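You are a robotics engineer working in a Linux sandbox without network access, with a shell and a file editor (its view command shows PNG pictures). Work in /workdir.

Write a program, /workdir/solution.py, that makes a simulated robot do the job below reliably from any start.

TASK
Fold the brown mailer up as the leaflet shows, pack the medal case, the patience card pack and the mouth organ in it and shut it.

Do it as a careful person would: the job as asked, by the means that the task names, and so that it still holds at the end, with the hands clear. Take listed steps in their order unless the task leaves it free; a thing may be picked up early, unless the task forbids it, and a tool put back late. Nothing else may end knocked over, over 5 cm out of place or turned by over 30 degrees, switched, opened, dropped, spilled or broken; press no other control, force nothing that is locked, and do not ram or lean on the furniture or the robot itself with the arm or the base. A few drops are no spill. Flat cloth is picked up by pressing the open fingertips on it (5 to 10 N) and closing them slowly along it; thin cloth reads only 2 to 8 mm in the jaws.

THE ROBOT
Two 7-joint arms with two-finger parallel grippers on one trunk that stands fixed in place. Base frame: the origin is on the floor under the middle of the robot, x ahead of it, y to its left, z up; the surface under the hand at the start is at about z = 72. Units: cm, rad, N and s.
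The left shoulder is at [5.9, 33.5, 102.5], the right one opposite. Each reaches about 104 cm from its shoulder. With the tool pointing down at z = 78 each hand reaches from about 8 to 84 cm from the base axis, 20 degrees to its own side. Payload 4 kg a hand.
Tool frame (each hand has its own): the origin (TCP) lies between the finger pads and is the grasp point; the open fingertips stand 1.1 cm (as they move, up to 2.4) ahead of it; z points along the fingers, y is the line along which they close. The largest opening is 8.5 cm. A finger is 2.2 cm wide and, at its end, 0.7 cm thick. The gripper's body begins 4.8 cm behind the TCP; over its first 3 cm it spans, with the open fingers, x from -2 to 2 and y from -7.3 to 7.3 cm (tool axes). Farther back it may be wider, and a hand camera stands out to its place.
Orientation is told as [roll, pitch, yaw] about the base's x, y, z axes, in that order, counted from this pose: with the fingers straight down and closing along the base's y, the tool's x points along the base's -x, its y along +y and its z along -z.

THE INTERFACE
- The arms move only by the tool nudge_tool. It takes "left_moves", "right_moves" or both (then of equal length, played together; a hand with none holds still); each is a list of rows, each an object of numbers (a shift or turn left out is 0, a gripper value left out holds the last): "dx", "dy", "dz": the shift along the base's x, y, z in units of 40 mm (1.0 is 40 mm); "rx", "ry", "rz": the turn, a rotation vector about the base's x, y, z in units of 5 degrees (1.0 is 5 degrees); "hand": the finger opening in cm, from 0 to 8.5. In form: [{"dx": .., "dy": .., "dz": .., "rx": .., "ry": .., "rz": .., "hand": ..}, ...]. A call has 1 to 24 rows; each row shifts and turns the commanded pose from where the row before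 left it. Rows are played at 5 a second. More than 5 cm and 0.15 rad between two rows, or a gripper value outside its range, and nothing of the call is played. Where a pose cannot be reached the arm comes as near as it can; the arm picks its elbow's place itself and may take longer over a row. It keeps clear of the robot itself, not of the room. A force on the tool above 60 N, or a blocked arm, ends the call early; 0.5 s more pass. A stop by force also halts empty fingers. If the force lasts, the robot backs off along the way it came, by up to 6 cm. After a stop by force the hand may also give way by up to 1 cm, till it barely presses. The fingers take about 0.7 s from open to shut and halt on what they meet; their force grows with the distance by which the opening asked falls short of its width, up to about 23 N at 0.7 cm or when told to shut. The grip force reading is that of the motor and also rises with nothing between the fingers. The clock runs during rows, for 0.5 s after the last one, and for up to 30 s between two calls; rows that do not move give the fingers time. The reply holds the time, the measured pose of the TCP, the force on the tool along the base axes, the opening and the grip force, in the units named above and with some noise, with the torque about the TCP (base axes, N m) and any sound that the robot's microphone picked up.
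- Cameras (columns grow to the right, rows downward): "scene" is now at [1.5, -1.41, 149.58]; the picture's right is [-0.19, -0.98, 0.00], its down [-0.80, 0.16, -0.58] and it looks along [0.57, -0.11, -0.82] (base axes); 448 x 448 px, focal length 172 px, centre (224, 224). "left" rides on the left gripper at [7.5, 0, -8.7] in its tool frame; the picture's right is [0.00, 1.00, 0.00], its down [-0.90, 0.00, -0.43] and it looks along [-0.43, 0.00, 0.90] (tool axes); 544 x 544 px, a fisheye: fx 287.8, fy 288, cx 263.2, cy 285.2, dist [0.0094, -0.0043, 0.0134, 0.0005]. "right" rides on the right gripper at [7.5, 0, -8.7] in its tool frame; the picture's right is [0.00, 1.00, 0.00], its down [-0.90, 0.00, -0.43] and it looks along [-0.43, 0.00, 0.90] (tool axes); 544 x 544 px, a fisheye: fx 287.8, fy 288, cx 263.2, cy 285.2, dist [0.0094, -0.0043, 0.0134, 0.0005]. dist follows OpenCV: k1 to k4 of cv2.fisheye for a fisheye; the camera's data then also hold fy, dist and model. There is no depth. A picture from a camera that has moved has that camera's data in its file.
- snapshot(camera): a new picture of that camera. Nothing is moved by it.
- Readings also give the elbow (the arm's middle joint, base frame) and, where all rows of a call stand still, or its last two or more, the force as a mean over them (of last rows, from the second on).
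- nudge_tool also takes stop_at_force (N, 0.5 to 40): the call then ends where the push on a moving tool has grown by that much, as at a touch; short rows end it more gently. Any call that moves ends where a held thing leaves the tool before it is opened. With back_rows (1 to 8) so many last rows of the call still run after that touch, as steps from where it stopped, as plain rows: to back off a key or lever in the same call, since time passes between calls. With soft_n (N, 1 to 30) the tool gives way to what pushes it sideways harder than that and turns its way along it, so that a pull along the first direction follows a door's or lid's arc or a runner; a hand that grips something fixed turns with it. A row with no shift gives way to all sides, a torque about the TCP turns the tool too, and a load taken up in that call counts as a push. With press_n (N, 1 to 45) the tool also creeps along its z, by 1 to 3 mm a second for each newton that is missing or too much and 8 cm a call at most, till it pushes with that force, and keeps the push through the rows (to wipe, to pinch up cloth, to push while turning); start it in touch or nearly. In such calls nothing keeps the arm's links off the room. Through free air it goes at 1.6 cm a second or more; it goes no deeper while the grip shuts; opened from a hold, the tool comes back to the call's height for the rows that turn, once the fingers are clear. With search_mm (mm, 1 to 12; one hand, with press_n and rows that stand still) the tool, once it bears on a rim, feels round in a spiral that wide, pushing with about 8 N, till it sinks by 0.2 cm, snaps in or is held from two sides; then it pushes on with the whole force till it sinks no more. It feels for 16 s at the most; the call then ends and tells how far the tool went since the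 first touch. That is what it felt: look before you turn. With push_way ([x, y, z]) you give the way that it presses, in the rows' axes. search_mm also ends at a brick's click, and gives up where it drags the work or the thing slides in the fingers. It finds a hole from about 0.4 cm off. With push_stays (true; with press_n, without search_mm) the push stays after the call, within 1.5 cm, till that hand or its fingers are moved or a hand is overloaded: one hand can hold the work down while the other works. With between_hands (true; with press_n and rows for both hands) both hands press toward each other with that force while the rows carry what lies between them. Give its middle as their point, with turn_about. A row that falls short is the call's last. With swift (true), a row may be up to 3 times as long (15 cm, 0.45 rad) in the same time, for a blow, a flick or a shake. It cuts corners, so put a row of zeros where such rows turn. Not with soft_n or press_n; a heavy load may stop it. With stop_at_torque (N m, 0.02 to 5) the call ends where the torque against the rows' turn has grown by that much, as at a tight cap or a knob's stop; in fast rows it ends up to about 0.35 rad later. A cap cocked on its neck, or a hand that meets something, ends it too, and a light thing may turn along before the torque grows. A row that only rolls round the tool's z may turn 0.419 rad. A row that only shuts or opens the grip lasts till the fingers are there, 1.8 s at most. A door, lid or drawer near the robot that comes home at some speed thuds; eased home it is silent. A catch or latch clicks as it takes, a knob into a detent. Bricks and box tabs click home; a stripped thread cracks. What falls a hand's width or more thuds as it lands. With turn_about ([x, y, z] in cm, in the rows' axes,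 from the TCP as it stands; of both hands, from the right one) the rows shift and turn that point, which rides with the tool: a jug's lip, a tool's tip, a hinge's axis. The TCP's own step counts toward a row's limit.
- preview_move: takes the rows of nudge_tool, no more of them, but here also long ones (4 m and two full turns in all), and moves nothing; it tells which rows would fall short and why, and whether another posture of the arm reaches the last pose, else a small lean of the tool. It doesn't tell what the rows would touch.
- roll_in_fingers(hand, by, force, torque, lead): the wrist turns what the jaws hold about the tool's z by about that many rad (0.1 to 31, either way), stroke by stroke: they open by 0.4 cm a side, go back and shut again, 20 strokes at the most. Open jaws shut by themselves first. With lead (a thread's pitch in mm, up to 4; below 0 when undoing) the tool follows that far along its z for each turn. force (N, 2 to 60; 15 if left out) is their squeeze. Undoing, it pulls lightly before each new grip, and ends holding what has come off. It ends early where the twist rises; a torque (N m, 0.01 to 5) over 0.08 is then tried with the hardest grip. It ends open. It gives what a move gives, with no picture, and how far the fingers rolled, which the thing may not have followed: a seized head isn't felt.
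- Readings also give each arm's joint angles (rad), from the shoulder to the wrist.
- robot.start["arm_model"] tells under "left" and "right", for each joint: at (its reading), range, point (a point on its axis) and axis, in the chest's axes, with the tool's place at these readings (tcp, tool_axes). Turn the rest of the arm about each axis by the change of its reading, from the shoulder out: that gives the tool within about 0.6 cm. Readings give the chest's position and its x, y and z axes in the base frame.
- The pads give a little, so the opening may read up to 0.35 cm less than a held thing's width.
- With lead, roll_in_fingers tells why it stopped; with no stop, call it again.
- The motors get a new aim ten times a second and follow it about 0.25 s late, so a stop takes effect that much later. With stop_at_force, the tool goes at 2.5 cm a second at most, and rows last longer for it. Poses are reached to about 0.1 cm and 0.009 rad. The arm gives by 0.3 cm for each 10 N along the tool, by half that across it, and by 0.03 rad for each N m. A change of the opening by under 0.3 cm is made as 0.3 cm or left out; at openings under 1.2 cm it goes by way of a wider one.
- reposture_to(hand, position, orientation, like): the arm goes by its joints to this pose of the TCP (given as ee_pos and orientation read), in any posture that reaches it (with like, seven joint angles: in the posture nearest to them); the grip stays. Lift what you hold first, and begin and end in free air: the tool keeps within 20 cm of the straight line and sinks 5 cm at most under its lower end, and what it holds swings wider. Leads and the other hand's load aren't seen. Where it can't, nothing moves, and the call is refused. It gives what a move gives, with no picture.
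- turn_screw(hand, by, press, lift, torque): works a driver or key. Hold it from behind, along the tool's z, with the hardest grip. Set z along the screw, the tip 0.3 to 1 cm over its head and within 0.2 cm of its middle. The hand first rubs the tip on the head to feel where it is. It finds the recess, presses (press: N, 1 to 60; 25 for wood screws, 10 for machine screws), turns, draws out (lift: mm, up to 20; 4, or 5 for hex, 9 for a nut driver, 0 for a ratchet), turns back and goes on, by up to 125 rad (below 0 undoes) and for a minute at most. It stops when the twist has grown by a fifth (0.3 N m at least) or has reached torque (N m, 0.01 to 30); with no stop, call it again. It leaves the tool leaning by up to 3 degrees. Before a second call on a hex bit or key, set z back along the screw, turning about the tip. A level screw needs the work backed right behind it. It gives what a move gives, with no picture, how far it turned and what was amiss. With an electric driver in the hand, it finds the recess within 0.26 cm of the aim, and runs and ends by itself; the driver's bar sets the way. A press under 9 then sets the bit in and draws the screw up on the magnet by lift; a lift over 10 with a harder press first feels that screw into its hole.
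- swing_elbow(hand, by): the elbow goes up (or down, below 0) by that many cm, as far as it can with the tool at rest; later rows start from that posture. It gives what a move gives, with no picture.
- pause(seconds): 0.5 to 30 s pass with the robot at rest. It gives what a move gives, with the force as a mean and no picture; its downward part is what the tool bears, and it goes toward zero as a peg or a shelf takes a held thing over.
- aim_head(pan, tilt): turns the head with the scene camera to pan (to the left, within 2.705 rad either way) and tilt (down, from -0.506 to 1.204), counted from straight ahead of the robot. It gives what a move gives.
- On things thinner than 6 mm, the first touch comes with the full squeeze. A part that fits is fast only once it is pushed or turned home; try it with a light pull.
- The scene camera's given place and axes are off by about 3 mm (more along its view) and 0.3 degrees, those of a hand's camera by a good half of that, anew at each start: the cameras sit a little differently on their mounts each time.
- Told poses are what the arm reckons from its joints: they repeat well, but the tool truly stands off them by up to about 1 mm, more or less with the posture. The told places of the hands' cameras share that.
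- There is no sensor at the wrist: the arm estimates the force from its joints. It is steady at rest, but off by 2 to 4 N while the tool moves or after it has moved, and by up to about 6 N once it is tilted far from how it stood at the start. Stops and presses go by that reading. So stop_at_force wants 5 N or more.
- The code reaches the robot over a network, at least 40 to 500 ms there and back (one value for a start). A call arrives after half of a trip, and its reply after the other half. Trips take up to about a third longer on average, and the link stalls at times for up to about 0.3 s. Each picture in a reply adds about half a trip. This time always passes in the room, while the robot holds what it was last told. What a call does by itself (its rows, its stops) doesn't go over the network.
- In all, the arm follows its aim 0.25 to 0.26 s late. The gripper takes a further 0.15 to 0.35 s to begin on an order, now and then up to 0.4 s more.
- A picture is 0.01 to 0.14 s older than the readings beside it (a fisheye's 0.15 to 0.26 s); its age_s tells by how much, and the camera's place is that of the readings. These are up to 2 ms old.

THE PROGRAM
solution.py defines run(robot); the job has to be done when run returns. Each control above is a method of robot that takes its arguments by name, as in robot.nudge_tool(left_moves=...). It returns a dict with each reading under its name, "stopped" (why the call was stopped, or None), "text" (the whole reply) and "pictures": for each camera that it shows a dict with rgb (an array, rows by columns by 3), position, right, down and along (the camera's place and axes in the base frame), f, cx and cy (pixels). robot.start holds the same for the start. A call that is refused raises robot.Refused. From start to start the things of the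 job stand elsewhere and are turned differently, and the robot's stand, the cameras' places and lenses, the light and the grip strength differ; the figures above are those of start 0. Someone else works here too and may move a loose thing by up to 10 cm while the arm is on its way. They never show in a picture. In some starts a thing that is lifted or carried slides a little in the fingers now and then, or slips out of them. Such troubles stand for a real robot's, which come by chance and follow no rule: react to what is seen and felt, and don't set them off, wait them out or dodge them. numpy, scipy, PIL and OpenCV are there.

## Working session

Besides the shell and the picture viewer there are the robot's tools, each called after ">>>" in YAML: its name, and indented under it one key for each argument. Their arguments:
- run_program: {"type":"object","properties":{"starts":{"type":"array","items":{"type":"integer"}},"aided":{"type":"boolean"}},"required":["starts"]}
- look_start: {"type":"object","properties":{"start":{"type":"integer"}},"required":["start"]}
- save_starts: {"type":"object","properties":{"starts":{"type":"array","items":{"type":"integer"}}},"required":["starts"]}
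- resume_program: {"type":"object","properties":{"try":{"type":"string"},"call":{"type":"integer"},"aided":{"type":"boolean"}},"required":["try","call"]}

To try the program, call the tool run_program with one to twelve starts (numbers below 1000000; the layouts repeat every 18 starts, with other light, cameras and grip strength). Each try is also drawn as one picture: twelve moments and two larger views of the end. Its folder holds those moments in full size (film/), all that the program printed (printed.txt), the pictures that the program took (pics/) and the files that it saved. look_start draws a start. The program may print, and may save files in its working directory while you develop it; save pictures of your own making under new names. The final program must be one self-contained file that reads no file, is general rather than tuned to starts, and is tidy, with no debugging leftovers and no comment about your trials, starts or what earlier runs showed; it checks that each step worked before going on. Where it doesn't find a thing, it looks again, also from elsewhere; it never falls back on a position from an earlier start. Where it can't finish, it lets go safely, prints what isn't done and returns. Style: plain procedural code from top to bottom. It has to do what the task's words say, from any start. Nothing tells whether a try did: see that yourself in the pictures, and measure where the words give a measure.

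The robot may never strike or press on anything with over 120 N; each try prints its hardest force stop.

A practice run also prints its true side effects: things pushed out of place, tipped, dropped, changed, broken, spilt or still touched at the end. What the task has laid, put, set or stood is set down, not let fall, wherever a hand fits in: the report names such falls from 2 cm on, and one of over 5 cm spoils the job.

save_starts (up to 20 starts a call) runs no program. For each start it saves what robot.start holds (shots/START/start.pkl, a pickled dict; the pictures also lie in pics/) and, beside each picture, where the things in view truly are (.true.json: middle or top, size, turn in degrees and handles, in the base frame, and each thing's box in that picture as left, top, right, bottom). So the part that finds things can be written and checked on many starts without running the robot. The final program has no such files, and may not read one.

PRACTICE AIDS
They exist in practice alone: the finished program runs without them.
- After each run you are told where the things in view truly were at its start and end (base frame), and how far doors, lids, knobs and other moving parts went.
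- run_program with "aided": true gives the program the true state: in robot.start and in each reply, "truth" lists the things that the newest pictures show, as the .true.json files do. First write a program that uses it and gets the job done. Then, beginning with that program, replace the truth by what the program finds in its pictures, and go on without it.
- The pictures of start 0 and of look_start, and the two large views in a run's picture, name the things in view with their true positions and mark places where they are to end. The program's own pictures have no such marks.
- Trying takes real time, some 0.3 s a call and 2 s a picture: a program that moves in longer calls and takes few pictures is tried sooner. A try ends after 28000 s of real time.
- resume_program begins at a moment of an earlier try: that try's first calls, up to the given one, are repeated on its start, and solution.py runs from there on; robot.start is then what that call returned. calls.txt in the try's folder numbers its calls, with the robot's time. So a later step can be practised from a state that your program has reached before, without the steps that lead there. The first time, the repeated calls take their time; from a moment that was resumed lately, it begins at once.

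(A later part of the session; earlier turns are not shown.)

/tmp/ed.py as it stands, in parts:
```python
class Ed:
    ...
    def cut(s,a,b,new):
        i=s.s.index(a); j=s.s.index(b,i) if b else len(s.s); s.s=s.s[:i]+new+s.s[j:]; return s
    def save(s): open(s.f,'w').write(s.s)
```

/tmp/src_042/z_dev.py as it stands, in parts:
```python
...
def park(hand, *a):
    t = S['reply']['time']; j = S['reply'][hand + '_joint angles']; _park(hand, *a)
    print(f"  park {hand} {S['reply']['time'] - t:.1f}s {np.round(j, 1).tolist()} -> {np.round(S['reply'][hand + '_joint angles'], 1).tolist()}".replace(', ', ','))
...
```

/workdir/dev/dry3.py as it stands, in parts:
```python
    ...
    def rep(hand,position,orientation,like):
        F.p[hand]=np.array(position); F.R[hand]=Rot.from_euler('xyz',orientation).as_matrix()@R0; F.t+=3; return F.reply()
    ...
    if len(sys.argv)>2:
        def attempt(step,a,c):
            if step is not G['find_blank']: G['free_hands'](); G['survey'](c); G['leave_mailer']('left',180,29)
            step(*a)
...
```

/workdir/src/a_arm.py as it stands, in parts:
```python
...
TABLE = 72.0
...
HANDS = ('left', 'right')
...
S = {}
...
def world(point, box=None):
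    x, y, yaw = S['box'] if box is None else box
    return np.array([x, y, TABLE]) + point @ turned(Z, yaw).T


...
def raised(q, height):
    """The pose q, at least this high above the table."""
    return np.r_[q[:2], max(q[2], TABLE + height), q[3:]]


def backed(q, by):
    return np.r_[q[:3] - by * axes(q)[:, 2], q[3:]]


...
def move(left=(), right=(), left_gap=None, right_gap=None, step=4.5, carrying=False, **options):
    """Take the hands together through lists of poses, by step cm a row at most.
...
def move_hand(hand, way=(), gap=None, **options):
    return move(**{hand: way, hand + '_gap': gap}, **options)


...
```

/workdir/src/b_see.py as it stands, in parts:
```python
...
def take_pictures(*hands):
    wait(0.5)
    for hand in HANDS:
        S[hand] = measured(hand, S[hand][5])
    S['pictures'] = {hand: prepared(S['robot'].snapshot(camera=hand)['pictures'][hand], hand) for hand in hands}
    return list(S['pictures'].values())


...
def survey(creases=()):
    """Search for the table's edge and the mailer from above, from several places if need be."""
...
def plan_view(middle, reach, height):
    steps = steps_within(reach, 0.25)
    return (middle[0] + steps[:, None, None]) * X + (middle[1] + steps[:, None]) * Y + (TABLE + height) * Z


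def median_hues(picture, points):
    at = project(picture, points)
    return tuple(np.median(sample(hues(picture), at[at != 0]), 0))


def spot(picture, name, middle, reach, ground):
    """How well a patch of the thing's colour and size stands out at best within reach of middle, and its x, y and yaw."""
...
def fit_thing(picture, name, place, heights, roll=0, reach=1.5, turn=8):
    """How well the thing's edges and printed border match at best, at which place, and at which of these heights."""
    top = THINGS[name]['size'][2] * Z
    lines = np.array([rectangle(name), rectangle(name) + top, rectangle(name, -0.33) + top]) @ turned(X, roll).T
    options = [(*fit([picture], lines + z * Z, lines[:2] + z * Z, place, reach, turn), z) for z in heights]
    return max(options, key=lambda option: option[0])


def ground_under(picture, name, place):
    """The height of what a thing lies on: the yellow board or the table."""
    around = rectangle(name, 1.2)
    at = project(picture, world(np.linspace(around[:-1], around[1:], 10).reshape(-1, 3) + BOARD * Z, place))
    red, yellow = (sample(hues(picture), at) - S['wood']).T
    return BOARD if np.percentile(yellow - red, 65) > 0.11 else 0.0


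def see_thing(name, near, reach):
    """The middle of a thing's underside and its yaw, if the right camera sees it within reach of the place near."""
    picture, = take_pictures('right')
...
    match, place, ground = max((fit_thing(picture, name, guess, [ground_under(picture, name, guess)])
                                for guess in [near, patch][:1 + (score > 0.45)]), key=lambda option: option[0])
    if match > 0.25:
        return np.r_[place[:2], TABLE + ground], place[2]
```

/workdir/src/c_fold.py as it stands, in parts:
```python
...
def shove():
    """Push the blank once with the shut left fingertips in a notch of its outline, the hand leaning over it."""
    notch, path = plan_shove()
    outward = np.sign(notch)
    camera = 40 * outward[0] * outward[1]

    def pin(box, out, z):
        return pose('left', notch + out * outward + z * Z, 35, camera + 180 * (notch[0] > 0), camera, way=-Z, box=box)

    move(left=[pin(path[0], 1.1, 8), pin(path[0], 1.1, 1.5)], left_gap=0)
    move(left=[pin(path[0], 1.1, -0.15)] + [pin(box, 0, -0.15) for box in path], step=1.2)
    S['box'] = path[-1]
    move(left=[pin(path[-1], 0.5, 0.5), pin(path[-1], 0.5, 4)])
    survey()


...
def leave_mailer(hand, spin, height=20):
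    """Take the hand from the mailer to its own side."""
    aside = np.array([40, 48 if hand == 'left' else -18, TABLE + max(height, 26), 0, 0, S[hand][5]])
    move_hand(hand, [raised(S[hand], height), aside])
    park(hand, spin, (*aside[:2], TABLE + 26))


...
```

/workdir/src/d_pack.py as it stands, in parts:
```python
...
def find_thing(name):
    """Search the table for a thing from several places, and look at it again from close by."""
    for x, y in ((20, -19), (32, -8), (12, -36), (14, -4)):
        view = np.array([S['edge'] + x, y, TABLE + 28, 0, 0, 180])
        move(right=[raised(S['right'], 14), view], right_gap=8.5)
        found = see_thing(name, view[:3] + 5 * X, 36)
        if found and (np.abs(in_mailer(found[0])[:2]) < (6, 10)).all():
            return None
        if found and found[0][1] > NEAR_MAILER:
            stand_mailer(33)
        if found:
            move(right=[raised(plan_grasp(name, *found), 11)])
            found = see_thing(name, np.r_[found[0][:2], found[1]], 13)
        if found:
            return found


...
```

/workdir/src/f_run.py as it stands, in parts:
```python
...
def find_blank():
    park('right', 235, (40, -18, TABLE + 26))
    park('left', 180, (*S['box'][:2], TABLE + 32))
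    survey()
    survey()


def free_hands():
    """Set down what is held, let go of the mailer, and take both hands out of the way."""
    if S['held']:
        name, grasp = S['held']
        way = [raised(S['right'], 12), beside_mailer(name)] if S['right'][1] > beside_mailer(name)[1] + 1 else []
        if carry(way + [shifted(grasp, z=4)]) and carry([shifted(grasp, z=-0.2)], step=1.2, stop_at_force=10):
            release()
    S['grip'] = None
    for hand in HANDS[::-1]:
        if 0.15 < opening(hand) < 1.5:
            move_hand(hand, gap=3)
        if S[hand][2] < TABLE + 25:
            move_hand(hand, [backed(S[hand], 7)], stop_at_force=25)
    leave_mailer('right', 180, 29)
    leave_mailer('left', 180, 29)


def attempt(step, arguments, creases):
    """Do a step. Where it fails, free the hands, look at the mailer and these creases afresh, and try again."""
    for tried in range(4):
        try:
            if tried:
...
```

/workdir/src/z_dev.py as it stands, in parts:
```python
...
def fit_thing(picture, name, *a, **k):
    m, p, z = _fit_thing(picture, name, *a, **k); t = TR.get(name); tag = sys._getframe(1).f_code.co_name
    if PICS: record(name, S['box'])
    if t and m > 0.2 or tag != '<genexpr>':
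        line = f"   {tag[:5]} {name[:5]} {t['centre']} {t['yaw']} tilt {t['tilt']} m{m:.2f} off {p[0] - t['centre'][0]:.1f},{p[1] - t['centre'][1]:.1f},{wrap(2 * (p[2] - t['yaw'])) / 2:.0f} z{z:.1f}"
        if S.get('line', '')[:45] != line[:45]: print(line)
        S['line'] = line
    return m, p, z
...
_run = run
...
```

```bash
cd /workdir; ./lq 8
```

```text
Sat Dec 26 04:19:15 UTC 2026
== 062_start1 313 644.1 s snapshot
NOTE pick ["stopped in row 2 (right hand): the force on the tool changed by as much as was asked; the commanded pose now lies on the row's lin"]
FAILED the fingers do not get round the medal case t=366 |l e[0,0,0] F[1,1,1] g4.0 |r e[0,0,0] F[0,2,3] g7.5
Try 1 failed: the fingers do not get round the medal case.
   <gene medal [48.8, 21.5, 82.8] -180.0 tilt 18 m0.26 off -1.7,0.5,1 z9.6
NOTE put_in ['stopped in row 9 (right hand): the held thing left the tool; the commanded pose is now the measured one']
FAILED the mouth organ has slipped from the fingers t=485 |l e[0,0,0] F[1,0,2] g6.0 |r e[0,0,0] F[0,1,-1] g0
Try 1 failed: the mouth organ has slipped from the fingers.
   <gene mouth [48.7, 20.3, 82.3] -180.0 tilt 0 m0.27 off -1.4,0.0,0 z8.8
The mailer is folded, packed and shut.
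== 062_start10 79 182.4 s nudge_tool
  [find_blank] 20s [57.8, 9.6, 19.0] was 3.3,12.0,-19 saw -0.1,-0.2,-1 m .03 .11
  [find_blank] 38s [57.8, 9.6, 19.0] was -0.1,-0.2,-1 saw -0.2,-0.2,-1 m .11 .11
NOTE slide ['left hand out of reach, approached as far as the arm can: row 19 (row 19: joint 7 at its end (1 is at the shoulder); short by 0.4 ']
NOTE slide ['left hand out of reach, approached as far as the arm can: row 1 (row 1: joint 7 at its end (1 is at the shoulder); short by 0.9 cm']
NOTE slide ['left hand out of reach, approached as far as the arm can: row 1 (row 1: joint 7 at its end (1 is at the shoulder); short by 0.9 cm']
NOTE slide ['left hand out of reach, approached as far as the arm can: row 1 (row 1: joint 7 at its end (1 is at the shoulder); short by 0.9 cm']
NOTE slide ['left hand out of reach, approached as far as the arm can: row 1 (row 1: joint 7 at its end (1 is at the shoulder); short by 0.9 cm']
NOTE slide ['left hand out of reach, approached as far as the arm can: row 1 (row 1: joint 7 at its end (1 is at the shoulder); short by 0.9 cm']
NOTE slide ['left hand out of reach, approached as far as the arm can: row 1 (row 1: joint 7 at its end (1 is at the shoulder); short by 0.9 cm']
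NOTE slide ['left hand out of reach, approached as far as the arm can: row 1 (row 1: joint 7 at its end (1 is at the shoulder); short by 0.9 cm']
Try 1 failed: a pose is out of reach.
NOTE free_hands ['right hand out of reach, approached as far as the arm can: row 2 (row 2: the arm would meet the other arm; short by 1.0 cm and 0.0']
NOTE free_hands ['left hand out of reach, approached as far as the arm can: row 1 (row 1: the arm would meet the other arm; short by 3.2 cm and 0.0 ']
NOTE free_hands ['left hand out of reach, approached as far as the arm can: row 1 (row 1: the arm would meet the other arm; short by 3.3 cm and 0.0 ']
NOTE free_hands ['left hand out of reach, approached as far as the arm can: row 1 (row 1: the arm would meet the other arm; short by 2.2 cm and 0.0 ']
NOTE free_hands ['left hand out of reach, approached as far as the arm can: row 1 (row 1: the arm would meet the other arm; short by 2.7 cm and 0.0 ']
NOTE free_hands ['left hand out of reach, approached as far as the arm can: row 1 (row 1: the arm would meet the other arm; short by 2.7 cm and 0.0 ']
NOTE free_hands ['left hand out of reach, approached as far as the arm can: row 1 (row 1: the arm would meet the other arm; short by 2.7 cm and 0.0 ']
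NOTE free_hands ['left hand out of reach, approached as far as the arm can: row 1 (row 1: the arm would meet the other arm; short by 2.7 cm and 0.0 ']
NOTE free_hands ['left hand out of reach, approached as far as the arm can: row 1 (row 1: the arm would meet the other arm; short by 2.7 cm and 0.0 ']
Try 2 failed: a pose is out of reach.
NOTE free_hands ['right hand out of reach, approached as far as the arm can: row 1 (row 1: the arm would meet the other arm; short by 3.5 cm and 0.0']
NOTE free_hands ['right hand out of reach, approached as far as the arm can: row 1 (row 1: the arm would meet the other arm; short by 3.5 cm and 0.0']
NOTE free_hands ['right hand out of reach, approached as far as the arm can: row 1 (row 1: the arm would meet the other arm; short by 3.5 cm and 0.0']
NOTE free_hands ['right hand out of reach, approached as far as the arm can: row 1 (row 1: the arm would meet the other arm; short by 3.5 cm and 0.0']
NOTE free_hands ['right hand out of reach, approached as far as the arm can: row 1 (row 1: the arm would meet the other arm; short by 3.5 cm and 0.0']
NOTE free_hands ['right hand out of reach, approached as far as the arm can: row 1 (row 1: the arm would meet the other arm; short by 3.5 cm and 0.0']
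NOTE free_hands ['right hand out of reach, approached as far as the arm can: row 1 (row 1: the arm would meet the other arm; short by 3.5 cm and 0.0']
NOTE free_hands ['right hand out of reach, approached as far as the arm can: row 1 (row 1: the arm would meet the other arm; short by 3.5 cm and 0.0']
Try 3 failed: a pose is out of reach.
NOTE free_hands ['right hand out of reach, approached as far as the arm can: row 1 (row 1: the arm would meet the other arm; short by 3.5 cm and 0.0']
NOTE free_hands ['right hand out of reach, approached as far as the arm can: row 1 (row 1: the arm would meet the other arm; short by 3.5 cm and 0.0']
NOTE free_hands ['right hand out of reach, approached as far as the arm can: row 1 (row 1: the arm would meet the other arm; short by 3.5 cm and 0.0']
NOTE free_hands ['right hand out of reach, approached as far as the arm can: row 1 (row 1: the arm would meet the other arm; short by 3.5 cm and 0.0']
NOTE free_hands ['right hand out of reach, approached as far as the arm can: row 1 (row 1: the arm would meet the other arm; short by 3.5 cm and 0.0']
NOTE free_hands ['right hand out of reach, approached as far as the arm can: row 1 (row 1: the arm would meet the other arm; short by 3.5 cm and 0.0']
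NOTE free_hands ['right hand out of reach, approached as far as the arm can: row 1 (row 1: the arm would meet the other arm; short by 3.5 cm and 0.0']
NOTE free_hands ['right hand out of reach, approached as far as the arm can: row 1 (row 1: the arm would meet the other arm; short by 3.5 cm and 0.0']
Try 4 failed: a pose is out of reach.
Stopped: four tries have failed. Not done: the back wall, the left front ear, the left back ear, the right front ear, the right back ear, the right side wall, the left side wall, packing the medal case, packing the patience card p
NOTE free_hands ['right hand out of reach, approached as far as the arm can: row 1 (row 1: the arm would meet the other arm; short by 3.5 cm and 0.0']
NOTE free_hands ['right hand out of reach, approached as far as the arm can: row 1 (row 1: the arm would meet the other arm; short by 3.5 cm and 0.0']
NOTE free_hands ['right hand out of reach, approached as far as the arm can: row 1 (row 1: the arm would meet the other arm; short by 3.5 cm and 0.0']
NOTE free_hands ['right hand out of reach, approached as far as the arm can: row 1 (row 1: the arm would meet the other arm; short by 3.5 cm and 0.0']
NOTE free_hands ['right hand out of reach, approached as far as the arm can: row 1 (row 1: the arm would meet the other arm; short by 3.5 cm and 0.0']
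NOTE free_hands ['right hand out of reach, approached as far as the arm can: row 1 (row 1: the arm would meet the other arm; short by 3.5 cm and 0.0']
NOTE free_hands ['right hand out of reach, approached as far as the arm can: row 1 (row 1: the arm would meet the other arm; short by 3.5 cm and 0.0']
NOTE free_hands ['right hand out of reach, approached as far as the arm can: row 1 (row 1: the arm would meet the other arm; short by 3.5 cm and 0.0']
== 062_start13 282 622.6 s snapshot
  [find_blank] 36s [62.0, 27.9, 0.0] was 0.1,0.2,-0 saw 0.1,0.2,-0 m .11 .11
   <gene medal [48.9, 21.2, 82.9] -180.0 tilt 18 m0.24 off -1.7,0.3,1 z10.0
   <gene mouth [48.9, 20.4, 82.3] -179.0 tilt 1 m0.26 off -1.2,-0.1,1 z9.2
The mailer is folded, packed and shut.
== 062_start14 282 607.8 s snapshot
   <gene medal [49.3, 21.2, 82.9] -180.0 tilt 18 m0.22 off -1.9,0.6,4 z9.2
   <gene mouth [49.3, 20.1, 82.3] 180.0 tilt 0 m0.22 off -1.8,0.1,-1 z8.4
The mailer is folded, packed and shut.
== 062_start15 288 604.2 s snapshot
   <gene medal [55.4, -21.7, 74.0] 125.0 tilt 0 m0.35 off 8.3,5.0,-14 z1.2
   <gene medal [48.9, 21.3, 82.9] 180.0 tilt 18 m0.24 off -2.0,0.6,0 z9.2
   <gene patie [63.3, -15.9, 74.0] 111.0 tilt 0 m0.34 off 0.3,-0.5,-6 z1.2
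   <gene mouth [48.7, 20.2, 82.3] -179.0 tilt 0 m0.29 off -1.5,0.0,-1 z8.8
The mailer is folded, packed and shut.
== 062_start16 281 677.1 s snapshot
   <gene medal [49.4, 21.0, 82.9] -180.0 tilt 18 m0.24 off -1.7,0.3,-1 z9.2
   <gene mouth [49.6, 20.1, 82.3] -180.0 tilt 0 m0.30 off -1.3,-0.1,-0 z8.8
The mailer is folded, packed and shut.
== 062_start17 274 551.4 s snapshot
   <gene medal [49.7, 21.0, 82.9] -180.0 tilt 18 m0.24 off -2.8,0.6,1 z9.2
   <gene mouth [49.5, 20.3, 81.7] 180.0 tilt 0 m0.25 off -2.6,0,1 z8.4
The mailer is folded, packed and shut.
== 062_start8 295 596.5 s snapshot
   <gene medal [55.5, -25.0, 74.0] 106.0 tilt 0 m0.33 off 9.7,3.9,-15 z1.2
   <gene medal [49.4, 21.3, 82.6] 0.0 tilt 18 m0.24 off -1.7,0.4,0 z9.6
NOTE put_in ['stopped in row 6 (right hand): the held thing left the tool; the commanded pose is now the measured one']
FAILED the patience card pack has slipped from the fingers t=394 |l e[0,0,0] F[0,0,0] g4.0 |r e[0,0,0] F[1,1,-1] g0
Try 1 failed: the patience card pack has slipped from the fingers.
   <gene patie [62.1, -18.7, 74.0] 78.0 tilt 0 m0.36 off 0.6,0.2,8 z1.2
   <gene mouth [49.7, 20.3, 82.4] -180.0 tilt 0 m0.29 off -1.5,0.1,1 z9.2
  [fold_wing] 533s [49.6, 20.1, 1.0] was 0,0.4,0 saw 0.2,0.5,1 m .30 RW=99>78
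The mailer is folded, packed and shut.
```

```bash
cd /workdir; head -12 runs/062_start10/log.txt | cut -c1-200; sed -n 1,50p runs/062_start10/calls.txt | paste - - - - -; cat runs/062_start10/printed.txt | head -5; grep -n "def \|class " dev/dry.py; ls dev
```

```text
  [find_blank] 20s [57.8, 9.6, 19.0] was 3.3,12.0,-19 saw -0.1,-0.2,-1 m .03 .11 
  [find_blank] 38s [57.8, 9.6, 19.0] was -0.1,-0.2,-1 saw -0.2,-0.2,-1 m .11 .11 
  [shove] 70s [50.3, 26.1, 17.0] was 1.0,0.2,-3 saw 0.2,0,1 m .13 .13 
  [shove] 96s [48.2, 30.0, 14.0] was 0.1,0,-0 saw 0.1,0.1,0 m .14 .14 
  [fold_front_wall] 131s [48.5, 30.2, 13.0] was -0.2,0,1 saw -0.3,0.2,0 m .15 .15 FW=90>93 
NOTE slide ['left hand out of reach, approached as far as the arm can: row 19 (row 19: joint 7 at its end (1 is at the shoulder); short by 0.4 ']
NOTE slide ['left hand out of reach, approached as far as the arm can: row 1 (row 1: joint 7 at its end (1 is at the shoulder); short by 0.9 cm']
NOTE slide ['left hand out of reach, approached as far as the arm can: row 1 (row 1: joint 7 at its end (1 is at the shoulder); short by 0.9 cm']
NOTE slide ['left hand out of reach, approached as far as the arm can: row 1 (row 1: joint 7 at its end (1 is at the shoulder); short by 0.9 cm']
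NOTE slide ['left hand out of reach, approached as far as the arm can: row 1 (row 1: joint 7 at its end (1 is at the shoulder); short by 0.9 cm']
NOTE slide ['left hand out of reach, approached as far as the arm can: row 1 (row 1: joint 7 at its end (1 is at the shoulder); short by 0.9 cm']
NOTE slide ['left hand out of reach, approached as far as the arm can: row 1 (row 1: joint 7 at its end (1 is at the shoulder); short by 0.9 cm']
1 8.7 s reposture_to	2 17.6 s reposture_to	3 19.3 s nudge_tool	4 20.4 s pause	5 20.6 s snapshot
6 21.0 s snapshot	7 36.3 s nudge_tool	8 37.5 s pause	9 37.7 s snapshot	10 38.0 s snapshot
11 58.1 s nudge_tool	12 63.2 s nudge_tool	13 64.3 s nudge_tool	14 68.5 s nudge_tool	15 69.7 s pause
16 69.8 s snapshot	17 70.2 s snapshot	18 86.5 s nudge_tool	19 88.8 s nudge_tool	20 89.9 s nudge_tool
21 94.3 s nudge_tool	22 95.5 s pause	23 95.6 s snapshot	24 95.9 s snapshot	25 109.9 s nudge_tool
26 111.2 s nudge_tool	27 116.7 s nudge_tool	28 118.1 s nudge_tool	29 122.8 s pause	30 125.0 s nudge_tool
31 126.2 s nudge_tool	32 129.5 s nudge_tool	33 130.6 s pause	34 130.8 s snapshot	35 131.1 s snapshot
36 137.4 s nudge_tool	37 139.2 s nudge_tool	38 144.1 s nudge_tool	39 144.9 s nudge_tool	40 145.8 s nudge_tool
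41 146.6 s nudge_tool	42 147.4 s nudge_tool	43 148.3 s nudge_tool	44 149.2 s nudge_tool	45 150.0 s nudge_tool
46 153.1 s nudge_tool	47 154.5 s nudge_tool	48 155.4 s nudge_tool	49 156.2 s nudge_tool	50 157.3 s nudge_tool
5:def subtree(n): return [n] + [k for c, v in model.PAN.items() if v[0] == n for k in subtree(c)]
6:class Fake:
8:    def __init__(s, G, start=13, lim=0.6):
12:    def mark(s, name=None, **ang):
15:    def reply(s):
19:    def snapshot(s, camera): s.t += 0.2; return {}
20:    def pause(s, seconds): s.t += seconds + 0.2; s.pics.append(model.draw(s.clouds(), s.ang)); return s.reply()
21:    def clouds(s):
24:    def nudge_tool(s, left_moves=None, right_moves=None, **kw):
27:        def note(k, d, i):
60:def load(*files):
cam.py
cset.py
dry.py
dry2.py
dry3.py
evalm.py
lib0.py
lib1.py
looks.py
model.py
sheet.py
steps1.py
steps2.py
top.py
vis.py
vt.py
```

View /workdir/runs/062_start10/film.png

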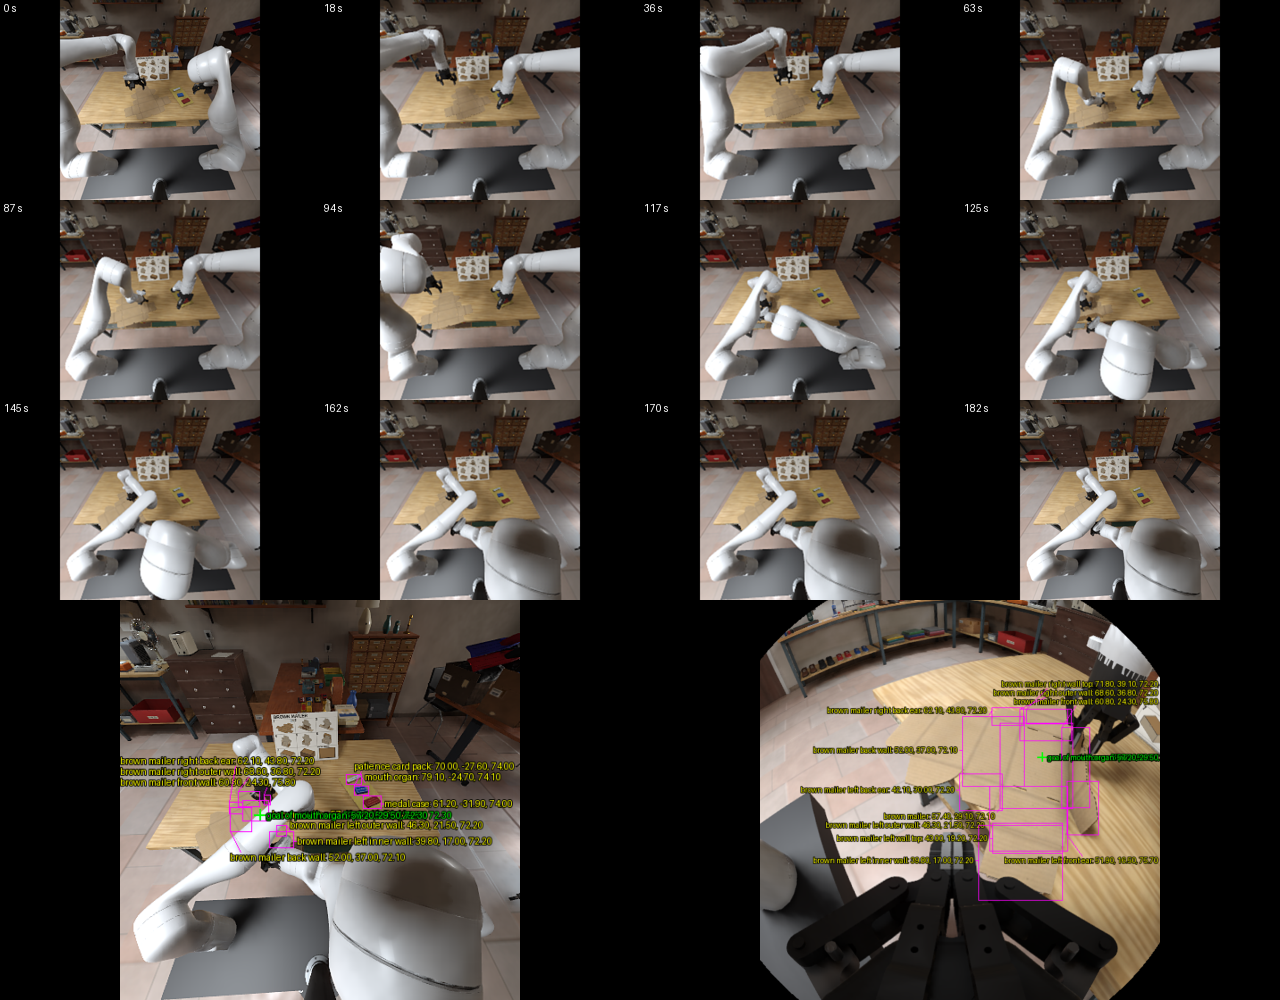

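```bash
cd /workdir; grep -n -B4 -A8 "NOTE pick" runs/062_start1/log.txt | cut -c1-170; cat > /tmp/e4.py <<'E'
exec(open('/tmp/ed.py').read())
e=Ed('c_fold.py')
e.rep("""    move(left=[pin(path[-1], 0.5, 0.5), pin(path[-1], 0.5, 4)])
    survey()
""","""    move(left=[pin(path[-1], 0.5, 0.5), pin(path[-1], 0.5, 4), pin(path[-1], 0.5, 24)])
    park('left', 180, world(32 * Z))
    survey()
""")
e.rep("""    move_hand(hand, [raised(S[hand], height), aside])
""","""    move_hand(hand, [raised(S[hand], height)])
    with suppress(Stuck):
        move_hand(hand, [aside])
""")
e.save()
e=Ed('f_run.py')
e.cut("        if S[hand][2] < TABLE + 25:","def attempt",'''        if S[hand][2] < TABLE + 25:
            with suppress(Stuck):
                move_hand(hand, [backed(S[hand], 7)], stop_at_force=25)
    with suppress(Stuck, S['robot'].Refused):
        leave_mailer('right', 180, 29)
    for hand in HANDS:
        leave_mailer(hand, 180, 29)


''')
e.rep("(*S['box'][:2], TABLE + 32))","world(32 * Z))")
e.save()
e=Ed('b_see.py')
e.cut("def see_thing",None,'''def see_thing(name, near, reach, *guesses):
    """The middle of a thing's underside and its yaw, if the right camera sees it within reach of near or at a guess."""
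    picture, = take_pictures('right')
    S['wood'] = S['wood'] or median_hues(picture, plan_view((S['edge'] + 25, -10), 24, 0))
    score, patch = spot(picture, name, near, reach, 'wood')
    guesses += (patch,) * int(score > 0.45)
    options = [fit_thing(picture, name, guess, [ground_under(picture, name, guess)]) for guess in guesses]
    match, place, ground = max(options, key=lambda option: option[0], default=(0, None, None))
    if match > 0.25:
        return np.r_[place[:2], TABLE + ground], place[2]
''')
e.save()
e=Ed('d_pack.py')
e.rep("see_thing(name, np.r_[found[0][:2], found[1]], 13)","see_thing(name, found[0], 13, np.r_[found[0][:2], found[1]])")
e.save()
e=Ed('z_dev.py')
e.rep("    if t and m > 0.2 or tag != '<genexpr>':","    if t and m > (0.32 if tag == '<genexpr>' else 0.2) or tag == 'check_inside':")
e.save()
E
python3 /tmp/e4.py; python3 dev/dry3.py 10 r 2>&1 | tail -1
```

```text
16-NOTE lock_side_wall ['heard: click, click']
17-  [fold_side_wall] 328s [54.0, 28.0, 135.0] was 0.1,0,0 saw -0.1,-0.1,0 m .24 LOW=0>90 
18-  [stand_mailer] 346s [48.9, 20.0, 0.0] was 0,0,0 saw 0.3,0.2,-0 m .31 
19-   <gene medal [70.7, -26.1, 74.0] -113.0 tilt 0 m0.48 off -0.0,0.2,-1 z1.2
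20:NOTE pick ["stopped in row 2 (right hand): the force on the tool changed by as much as was asked; the commanded pose now lies on the row's lin"]
21-FAILED the fingers do not get round the medal case t=366 |l e[0,0,0] F[1,1,1] g4.0 |r e[0,0,0] F[0,2,3] g7.5
22-Try 1 failed: the fingers do not get round the medal case.
23-  [attempt] 382s [48.9, 20.0, -0.0] was 0.2,0.1,-0 saw -0.2,0.3,0 m .25 
24-   <gene medal [67.8, -25.6, 74.0] -113.0 tilt 0 m0.49 off -0.1,0.2,1 z1.2
25-  [put_in] 408s [48.9, 20.0, -0.0] was -0.2,0.3,0 saw 0.1,0,0 m .28 
26-  [put_in] 412s [48.9, 20.0, -0.0] was -0.2,0.3,0 saw 0,0.1,-0 m .24 
27-   <gene medal [48.8, 21.5, 82.8] -180.0 tilt 18 m0.26 off -1.7,0.5,1 z9.6
28-  [check_inside] 425s [48.9, 20.0, -0.0] was -0.1,0.2,0 saw 0,0.1,0 m .25 
The mailer is folded, packed and shut.
```

```bash
cd /workdir; ./mk <<'E'
_run(robot)
E
```

```text
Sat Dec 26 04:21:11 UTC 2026
```

>>> run_program:
  starts: [28,18,20,21,22,23,24,25,27,29,30,10]
  aided: true

```text
start 28: the program ran to its end; ended at 705 s after 287 calls; force stops 0; side effects: none; picture: runs/063_start28/film.png
truly, at the start (base frame, cm): brown mailer middle [57.8, 9.6, 72.1], turned -71.0 degrees; medal case middle [61.2, -31.9, 74.0], turned 115.0 degrees; brown mailer inside top [58.2, 9.7, 72.3], turned -71.0 degrees; patience card pack middle [70.0, -27.6, 74.0], turned 101.0 degrees; mouth organ middle [79.1, -24.7, 74.1], turned 117.0 degrees; brown mailer front wall middle [48.8, 6.5, 72.1], turned to 0.0 degrees (shut 90.0, open 0.0); brown mailer left front ear middle [45.0, 18.0, 72.1], turned to -0.0 degrees (shut 90.0, open 0.0); brown mailer left outer wall middle [53.5, 22.3, 72.1], turned to -0.0 degrees (shut 90.0, open 0.0); brown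 mailer back wall middle [66.9, 12.6, 72.1], turned to -0.0 degrees (shut 90.0, open 0.0); brown mailer right front ear middle [52.9, -5.0, 72.1], turned to -0.0 degrees (shut 90.0, open 0.0); brown mailer right outer wall middle [62.2, -3.2, 72.1], turned to -0.0 degrees (shut 90.0, open 0.0); brown mailer left wall top middle [52.2, 26.1, 72.1], turned to 0.0 degrees (shut 90.0, open 0.0); brown mailer left back ear middle [62.8, 24.1, 72.1], turned to 0.0 degrees (shut 90.0, open 0.0); brown mailer right back ear middle [70.7, 1.1, 72.1], turned to 0.0 degrees (shut 90.0, open 0.0); brown mailer right wall top middle [63.5, -7.0, 72.1], turned to 0.0 degrees (shut 90.0, open 0.0); yellow job board middle [70.2, -28.1, 72.6], turned 111.0 degrees
truly, at the end (base frame, cm): brown mailer left wall top middle [48.1, 29.6, 79.5], turned to 89.2 degrees (shut 90.0, open 0.0); brown mailer left outer wall middle [48.1, 29.9, 75.8], turned to 89.6 degrees (shut 90.0, open 0.0); brown mailer left lid wing middle [48.2, 28.5, 76.6], turned to 96.1 degrees (shut 90.0, open 0.0); brown mailer lid middle [48.2, 20.0, 79.3], turned to 90.2 degrees (shut 90.0, open 0.0); brown mailer front wall middle [42.2, 20.0, 75.8], turned to 89.3 degrees (shut 90.0, open 0.0); brown mailer right wall top middle [48.2, 10.5, 79.5], turned to 87.2 degrees (shut 90.0, open 0.0); brown mailer right inner wall middle [48.2, 10.9, 75.9], turned to 92.3 degrees (shut 90.0, open 0.0); brown mailer right outer wall middle [48.2, 10.2, 75.8], turned to 89.6 degrees (shut 90.0, open 0.0); yellow job board middle [70.2, -28.1, 72.6], turned 111.0 degrees
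truly, parts that move: brown mailer front wall turns from 90 (shut) to 0 (open) degrees: 0 at the start, 0 to 155.4 on the way, 89.3 at the end; brown mailer left front ear turns from 90 (shut) to 0 (open) degrees: -0 at the start, -58.7 to 147.1 on the way, 89.5 at the end; brown mailer left outer wall turns from 90 (shut) to 0 (open) degrees: -0 at the start, -0.1 to 90 on the way, 89.6 at the end; brown mailer back wall turns from 90 (shut) to 0 (open) degrees: -0 at the start, -0 to 134.3 on the way, 91 at the end; brown mailer right front ear turns from 90 (shut) to 0 (open) degrees: -0 at the start, -58.7 to 148.5 on the way, 89.5 at the end; brown mailer right outer wall turns from 90 (shut) to 0 (open) degrees: -0 at the start, -0 to 90 on the way, 89.6 at the end; brown mailer left wall top turns from 90 (shut) to 0 (open) degrees: 0 at the start, 0 to 98.5 on the way, 89.2 at the end; brown mailer left back ear turns from 90 (shut) to 0 (open) degrees: 0 at the start, -0.3 to 140.3 on the way, 89.5 at the end

start 18: the program ran to its end; ended at 602 s after 280 calls; force stops 0; side effects: none; picture: runs/063_start18/film.png
truly, at the start (base frame, cm): brown mailer middle [55.8, 19.7, 72.1], turned -115.0 degrees; medal case middle [66.9, -11.5, 74.0], turned -7.0 degrees; brown mailer inside top [56.1, 19.5, 72.3], turned -115.0 degrees; patience card pack middle [65.9, -21.3, 74.0], turned -21.0 degrees; mouth organ middle [63.6, -30.5, 74.1], turned -5.0 degrees; brown mailer front wall middle [47.1, 23.8, 72.1], turned to 0.0 degrees (shut 90.0, open 0.0); brown mailer right front ear middle [42.1, 12.7, 72.1], turned to -0.0 degrees (shut 90.0, open 0.0); brown mailer right outer wall middle [50.0, 7.5, 72.1], turned to -0.0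 degrees (shut 90.0, open 0.0); brown mailer back wall middle [64.4, 15.6, 72.1], turned to -0.0 degrees (shut 90.0, open 0.0); brown mailer right wall top middle [48.3, 3.9, 72.1], turned to 0.0 degrees (shut 90.0, open 0.0); brown mailer right back ear middle [59.1, 4.7, 72.1], turned to 0.0 degrees (shut 90.0, open 0.0); brown mailer left front ear middle [52.4, 34.7, 72.1], turned to -0.0 degrees (shut 90.0, open 0.0); brown mailer left outer wall middle [61.5, 31.9, 72.1], turned to -0.0 degrees (shut 90.0, open 0.0); brown mailer right inner wall middle [46.6, 0.3, 72.1], turned to 0.0 degrees (shut 90.0, open 0.0); brown mailer left back ear middle [69.4, 26.7, 72.1], turned to 0.0 degrees (shut 90.0, open 0.0); brown mailer left wall top middle [63.2, 35.5, 72.1], turned to 0.0 degrees (shut 90.0, open 0.0)
truly, at the end (base frame, cm): brown mailer left wall top middle [48.6, 29.8, 79.5], turned to 88.6 degrees (shut 90.0, open 0.0); brown mailer left outer wall middle [48.5, 30.1, 75.8], turned to 89.6 degrees (shut 90.0, open 0.0); brown mailer left lid wing middle [48.7, 28.7, 76.5], turned to 94.8 degrees (shut 90.0, open 0.0); brown mailer lid middle [48.9, 20.2, 79.2], turned to 91.3 degrees (shut 90.0, open 0.0); brown mailer front wall middle [42.9, 20.1, 75.8], turned to 89.3 degrees (shut 90.0, open 0.0); brown mailer back wall middle [54.7, 20.4, 75.8], turned to 91.0 degrees (shut 90.0, open 0.0); brown mailer right wall top middle [49.1, 10.7, 79.5], turned to 85.7 degrees (shut 90.0, open 0.0); brown mailer right inner wall middle [49.1, 11.1, 75.9], turned to 93.7 degrees (shut 90.0, open 0.0); brown mailer right outer wall middle [49.1, 10.4, 75.8], turned to 89.6 degrees (shut 90.0, open 0.0); yellow job board middle [65.4, -21.2, 72.6], turned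 -11.0 degrees
truly, parts that move: brown mailer front wall turns from 90 (shut) to 0 (open) degrees: 0 at the start, 0 to 156 on the way, 89.3 at the end; brown mailer right front ear turns from 90 (shut) to 0 (open) degrees: -0 at the start, -60.7 to 146.8 on the way, 89.5 at the end; brown mailer right outer wall turns from 90 (shut) to 0 (open) degrees: -0 at the start, -0 to 89.9 on the way, 89.6 at the end; brown mailer back wall turns from 90 (shut) to 0 (open) degrees: -0 at the start, -0 to 134.4 on the way, 91 at the end; brown mailer right wall top turns from 90 (shut) to 0 (open) degrees: 0 at the start, 0 to 99 on the way, 85.7 at the end; brown mailer right back ear turns from 90 (shut) to 0 (open) degrees: 0 at the start, -0.4 to 146.2 on the way, 89.5 at the end; brown mailer left front ear turns from 90 (shut) to 0 (open) degrees: -0 at the start, -60.7 to 149.9 on the way, 89.5 at the end; brown mailer left outer wall turns from 90 (shut) to 0 (open) degrees: -0 at the start, -0.1 to 90.1 on the way, 89.6 at the end

start 20: the program ran to its end; ended at 690 s after 295 calls; force stops 0; side effects: none; picture: runs/063_start20/film.png
truly, at the start (base frame, cm): brown mailer middle [56.1, 18.8, 72.1], turned -73.0 degrees; medal case middle [69.9, -18.7, 74.0], turned -53.0 degrees; brown mailer inside top [56.4, 18.9, 72.3], turned -73.0 degrees; patience card pack middle [62.2, -24.8, 74.0], turned -67.0 degrees; mouth organ middle [54.0, -29.6, 74.1], turned -51.0 degrees; brown mailer front wall middle [47.0, 16.0, 72.1], turned to 0.0 degrees (shut 90.0, open 0.0); brown mailer left front ear middle [43.5, 27.6, 72.1], turned to -0.0 degrees (shut 90.0, open 0.0); yellow job board middle [61.9, -24.4, 72.6], turned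 -57.0 degrees; brown mailer left outer wall middle [52.0, 31.7, 72.1], turned to -0.0 degrees (shut 90.0, open 0.0); brown mailer left wall top middle [50.9, 35.5, 72.1], turned to 0.0 degrees (shut 90.0, open 0.0); brown mailer back wall middle [65.2, 21.7, 72.1], turned to -0.0 degrees (shut 90.0, open 0.0); brown mailer left back ear middle [61.4, 33.2, 72.1], turned to 0.0 degrees (shut 90.0, open 0.0); brown mailer right front ear middle [50.7, 4.4, 72.1], turned to -0.0 degrees (shut 90.0, open 0.0); brown mailer left inner wall middle [49.7, 39.3, 72.1], turned to 0.0 degrees (shut 90.0, open 0.0); brown mailer right outer wall middle [60.1, 5.9, 72.1], turned to -0.0 degrees (shut 90.0, open 0.0); brown mailer right back ear middle [68.7, 10.0, 72.1], turned to 0.0 degrees (shut 90.0, open 0.0)
truly, at the end (base frame, cm): brown mailer left wall top middle [48.5, 29.6, 79.5], turned to 88.5 degrees (shut 90.0, open 0.0); brown mailer left outer wall middle [48.5, 30.0, 75.8], turned to 89.6 degrees (shut 90.0, open 0.0); brown mailer left lid wing middle [48.7, 28.6, 76.5], turned to 94.7 degrees (shut 90.0, open 0.0); brown mailer lid middle [48.7, 20.1, 79.2], turned to 91.2 degrees (shut 90.0, open 0.0); brown mailer front wall middle [42.7, 20.1, 75.8], turned to 89.3 degrees (shut 90.0, open 0.0); brown mailer right wall top middle [48.7, 10.6, 79.5], turned to 88.8 degrees (shut 90.0, open 0.0); brown mailer right inner wall middle [48.7, 11.0, 75.9], turned to 90.6 degrees (shut 90.0, open 0.0); brown mailer right outer wall middle [48.7, 10.3, 75.8], turned to 89.6 degrees (shut 90.0, open 0.0); yellow job board middle [61.9, -24.4, 72.6], turned -57.0 degrees
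truly, parts that move: brown mailer front wall turns from 90 (shut) to 0 (open) degrees: 0 at the start, 0 to 156.5 on the way, 89.3 at the end; brown mailer left front ear turns from 90 (shut) to 0 (open) degrees: -0 at the start, -62.4 to 147.9 on the way, 89.5 at the end; brown mailer left outer wall turns from 90 (shut) to 0 (open) degrees: -0 at the start, -0.1 to 90.2 on the way, 89.6 at the end; brown mailer left wall top turns from 90 (shut) to 0 (open) degrees: 0 at the start, 0 to 98.8 on the way, 88.5 at the end; brown mailer back wall turns from 90 (shut) to 0 (open) degrees: -0 at the start, -0 to 134.4 on the way, 91 at the end; brown mailer left back ear turns from 90 (shut) to 0 (open) degrees: 0 at the start, -0.3 to 143.1 on the way, 89.5 at the end; brown mailer right front ear turns from 90 (shut) to 0 (open) degrees: -0 at the start, -62.4 to 144.6 on the way, 89.5 at the end; brown mailer left inner wall turns from 90 (shut) to 0 (open) degrees: 0 at the start, 0 to 106.4 on the way, 90.9 at the end

start 21: the program ran to its end; ended at 649 s after 295 calls; force stops 0; side effects: none; picture: runs/063_start21/film.png
truly, at the start (base frame, cm): brown mailer middle [62.5, 30.2, 72.1], turned -104.0 degrees; medal case middle [65.9, -10.9, 74.0], turned 66.0 degrees; brown mailer inside top [62.9, 30.1, 72.3], turned -104.0 degrees; patience card pack middle [75.0, -14.7, 74.0], turned 52.0 degrees; mouth organ middle [83.2, -19.5, 74.1], turned 68.0 degrees; brown mailer right front ear middle [50.5, 20.6, 72.1], turned to -0.0 degrees (shut 90.0, open 0.0); brown mailer front wall middle [53.3, 32.4, 72.1], turned to 0.0 degrees (shut 90.0, open 0.0); brown mailer right outer wall middle [59.4, 17.1, 72.1], turned to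 -0.0 degrees (shut 90.0, open 0.0); brown mailer right wall top middle [58.4, 13.2, 72.1], turned to 0.0 degrees (shut 90.0, open 0.0); brown mailer right inner wall middle [57.5, 9.4, 72.1], turned to 0.0 degrees (shut 90.0, open 0.0); brown mailer right back ear middle [68.8, 16.2, 72.1], turned to 0.0 degrees (shut 90.0, open 0.0); brown mailer back wall middle [71.8, 28.0, 72.1], turned to -0.0 degrees (shut 90.0, open 0.0); brown mailer left front ear middle [56.2, 44.2, 72.1], turned to -0.0 degrees (shut 90.0, open 0.0); brown mailer left outer wall middle [65.7, 43.3, 72.1], turned to -0.0 degrees (shut 90.0, open 0.0); brown mailer left wall top middle [66.6, 47.2, 72.1], turned to 0.0 degrees (shut 90.0, open 0.0); brown mailer left back ear middle [74.5, 39.8, 72.1], turned to 0.0 degrees (shut 90.0, open 0.0)
truly, at the end (base frame, cm): brown mailer left wall top middle [49.7, 29.8, 79.5], turned to 87.6 degrees (shut 90.0, open 0.0); brown mailer left outer wall middle [49.7, 30.1, 75.8], turned to 89.6 degrees (shut 90.0, open 0.0); brown mailer left lid wing middle [49.8, 28.9, 76.6], turned to 92.2 degrees (shut 90.0, open 0.0); brown mailer lid middle [49.9, 20.3, 79.3], turned to 90.6 degrees (shut 90.0, open 0.0); brown mailer front wall middle [43.9, 20.2, 75.8], turned to 89.3 degrees (shut 90.0, open 0.0); brown mailer back wall middle [55.7, 20.4, 75.8], turned to 91.0 degrees (shut 90.0, open 0.0); brown mailer right wall top middle [50.0, 10.7, 79.5], turned to 85.0 degrees (shut 90.0, open 0.0); brown mailer right inner wall middle [50.0, 11.1, 75.9], turned to 94.4 degrees (shut 90.0, open 0.0); brown mailer right outer wall middle [50.0, 10.4, 75.8], turned to 89.6 degrees (shut 90.0, open 0.0); yellow job board middle [74.8, -15.1, 72.6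], turned 62.0 degrees
truly, parts that move: brown mailer right front ear turns from 90 (shut) to 0 (open) degrees: -0 at the start, -59.6 to 148 on the way, 89.5 at the end; brown mailer front wall turns from 90 (shut) to 0 (open) degrees: 0 at the start, 0 to 155.6 on the way, 89.3 at the end; brown mailer right outer wall turns from 90 (shut) to 0 (open) degrees: -0 at the start, -0 to 89.9 on the way, 89.6 at the end; brown mailer right wall top turns from 90 (shut) to 0 (open) degrees: 0 at the start, 0 to 99 on the way, 85 at the end; brown mailer right inner wall turns from 90 (shut) to 0 (open) degrees: 0 at the start, 0 to 108.3 on the way, 94.4 at the end; brown mailer right back ear turns from 90 (shut) to 0 (open) degrees: 0 at the start, -0.4 to 145.4 on the way, 89.5 at the end; brown mailer back wall turns from 90 (shut) to 0 (open) degrees: -0 at the start, -0 to 134.4 on the way, 91 at the end; brown mailer left front ear turns from 90 (shut) to 0 (open) degrees: -0 at the start, -59.6 to 149.6 on the way, 89.5 at the end

start 22: the program ran to its end; ended at 661 s after 280 calls; force stops 0; side effects: none; picture: runs/063_start22/film.png
truly, at the start (base frame, cm): brown mailer middle [59.3, 19.5, 72.1], turned -110.0 degrees; medal case middle [62.9, -16.1, 74.0], turned 38.0 degrees; brown mailer inside top [59.6, 19.4, 72.3], turned -110.0 degrees; patience card pack middle [69.1, -23.8, 74.0], turned 24.0 degrees; mouth organ middle [74.0, -31.9, 74.1], turned 40.0 degrees; brown mailer right front ear middle [46.3, 11.3, 72.1], turned to -0.0 degrees (shut 90.0, open 0.0); brown mailer right outer wall middle [54.7, 6.8, 72.1], turned to -0.0 degrees (shut 90.0, open 0.0); brown mailer front wall middle [50.3, 22.7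, 72.1], turned to 0.0 degrees (shut 90.0, open 0.0); brown mailer right wall top middle [53.4, 3.0, 72.1], turned to 0.0 degrees (shut 90.0, open 0.0); brown mailer right inner wall middle [52.0, -0.7, 72.1], turned to 0.0 degrees (shut 90.0, open 0.0); yellow job board middle [68.7, -24.0, 72.6], turned 34.0 degrees; brown mailer right back ear middle [64.0, 4.9, 72.1], turned to 0.0 degrees (shut 90.0, open 0.0); brown mailer left front ear middle [54.5, 34.1, 72.1], turned to -0.0 degrees (shut 90.0, open 0.0); brown mailer back wall middle [68.3, 16.3, 72.1], turned to -0.0 degrees (shut 90.0, open 0.0); brown mailer left outer wall middle [63.8, 32.2, 72.1], turned to -0.0 degrees (shut 90.0, open 0.0)
truly, at the end (base frame, cm): brown mailer left wall top middle [48.3, 29.9, 79.5], turned to 89.3 degrees (shut 90.0, open 0.0); brown mailer left outer wall middle [48.3, 30.2, 75.8], turned to 89.6 degrees (shut 90.0, open 0.0); brown mailer left lid wing middle [48.4, 28.8, 76.5], turned to 95.8 degrees (shut 90.0, open 0.0); brown mailer lid middle [48.4, 20.4, 79.2], turned to 91.3 degrees (shut 90.0, open 0.0); brown mailer front wall middle [42.5, 20.3, 75.8], turned to 89.3 degrees (shut 90.0, open 0.0); brown mailer right wall top middle [48.6, 10.8, 79.5], turned to 87.4 degrees (shut 90.0, open 0.0); brown mailer right inner wall middle [48.6, 11.2, 75.9], turned to 92.0 degrees (shut 90.0, open 0.0); brown mailer right outer wall middle [48.6, 10.5, 75.8], turned to 89.6 degrees (shut 90.0, open 0.0); yellow job board middle [68.7, -24.0, 72.6], turned 34.0 degrees
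truly, parts that move: brown mailer right front ear turns from 90 (shut) to 0 (open) degrees: -0 at the start, -61.5 to 150.3 on the way, 89.5 at the end; brown mailer right outer wall turns from 90 (shut) to 0 (open) degrees: -0 at the start, -0 to 90 on the way, 89.6 at the end; brown mailer front wall turns from 90 (shut) to 0 (open) degrees: 0 at the start, 0 to 156.2 on the way, 89.3 at the end; brown mailer right wall top turns from 90 (shut) to 0 (open) degrees: 0 at the start, 0 to 98.8 on the way, 87.4 at the end; brown mailer right inner wall turns from 90 (shut) to 0 (open) degrees: 0 at the start, 0 to 110.3 on the way, 92 at the end; brown mailer right back ear turns from 90 (shut) to 0 (open) degrees: 0 at the start, -0.4 to 146.9 on the way, 89.5 at the end; brown mailer left front ear turns from 90 (shut) to 0 (open) degrees: -0 at the start, -61.5 to 144.5 on the way, 89.5 at the end; brown mailer back wall turns from 90 (shut) to 0 (open) degrees: -0 at the start, -0 to 134.4 on the way, 91 at the end

start 23: the program ran to its end; ended at 661 s after 279 calls; force stops 0; side effects: none; picture: runs/063_start23/film.png
truly, at the start (base frame, cm): brown mailer middle [54.1, 14.7, 72.1], turned -62.0 degrees; medal case middle [66.9, -33.2, 74.0], turned 130.0 degrees; brown mailer inside top [54.4, 14.9, 72.3], turned -62.0 degrees; patience card pack middle [74.3, -26.7, 74.0], turned 116.0 degrees; mouth organ middle [82.2, -21.4, 74.1], turned 132.0 degrees; brown mailer front wall middle [45.7, 10.1, 72.1], turned to 0.0 degrees (shut 90.0, open 0.0); brown mailer right outer wall middle [60.5, 2.8, 72.1], turned to -0.0 degrees (shut 90.0, open 0.0); brown mailer right front ear middle [51.6, -0.5, 72.1], turned to -0.0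 degrees (shut 90.0, open 0.0); brown mailer back wall middle [62.5, 19.2, 72.1], turned to -0.0 degrees (shut 90.0, open 0.0); brown mailer right wall top middle [62.4, -0.7, 72.1], turned to 0.0 degrees (shut 90.0, open 0.0); brown mailer right back ear middle [68.1, 8.5, 72.1], turned to 0.0 degrees (shut 90.0, open 0.0); brown mailer left outer wall middle [47.6, 26.5, 72.1], turned to -0.0 degrees (shut 90.0, open 0.0); brown mailer left front ear middle [40.0, 20.9, 72.1], turned to -0.0 degrees (shut 90.0, open 0.0); yellow job board middle [74.6, -27.1, 72.6], turned 126.0 degrees; brown mailer left back ear middle [56.6, 29.8, 72.1], turned to 0.0 degrees (shut 90.0, open 0.0); brown mailer right inner wall middle [64.3, -4.2, 72.1], turned to 0.0 degrees (shut 90.0, open 0.0)
truly, at the end (base frame, cm): brown mailer left wall top middle [49.1, 29.7, 79.5], turned to 90.0 degrees (shut 90.0, open 0.0); brown mailer left outer wall middle [49.1, 30.0, 75.8], turned to 89.6 degrees (shut 90.0, open 0.0); brown mailer left lid wing middle [49.2, 28.7, 76.5], turned to 93.0 degrees (shut 90.0, open 0.0); brown mailer lid middle [49.2, 20.2, 79.2], turned to 91.3 degrees (shut 90.0, open 0.0); brown mailer front wall middle [43.3, 20.1, 75.8], turned to 89.3 degrees (shut 90.0, open 0.0); brown mailer back wall middle [55.0, 20.2, 75.8], turned to 91.0 degrees (shut 90.0, open 0.0); brown mailer right wall top middle [49.3, 10.7, 79.5], turned to 87.2 degrees (shut 90.0, open 0.0); brown mailer right inner wall middle [49.3, 11.0, 75.9], turned to 92.2 degrees (shut 90.0, open 0.0); brown mailer right outer wall middle [49.3, 10.3, 75.8], turned to 89.6 degrees (shut 90.0, open 0.0); yellow job board middle [74.6, -27.1, 72.6], turned 126.0 degrees
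truly, parts that move: brown mailer front wall turns from 90 (shut) to 0 (open) degrees: 0 at the start, 0 to 158.9 on the way, 89.3 at the end; brown mailer right outer wall turns from 90 (shut) to 0 (open) degrees: -0 at the start, -0 to 90 on the way, 89.6 at the end; brown mailer right front ear turns from 90 (shut) to 0 (open) degrees: -0 at the start, -70.1 to 146.8 on the way, 89.5 at the end; brown mailer back wall turns from 90 (shut) to 0 (open) degrees: -0 at the start, -0 to 134.4 on the way, 91 at the end; brown mailer right wall top turns from 90 (shut) to 0 (open) degrees: 0 at the start, 0 to 99.2 on the way, 87.2 at the end; brown mailer right back ear turns from 90 (shut) to 0 (open) degrees: 0 at the start, -0.3 to 147 on the way, 89.5 at the end; brown mailer left outer wall turns from 90 (shut) to 0 (open) degrees: -0 at the start, -0.1 to 90.3 on the way, 89.6 at the end; brown mailer left front ear turns from 90 (shut) to 0 (open) degrees: -0 at the start, -70.1 to 146.8 on the way, 89.5 at the end

start 24: the program ran to its end; ended at 567 s after 279 calls; force stops 0; side effects: none; picture: runs/063_start24/film.png
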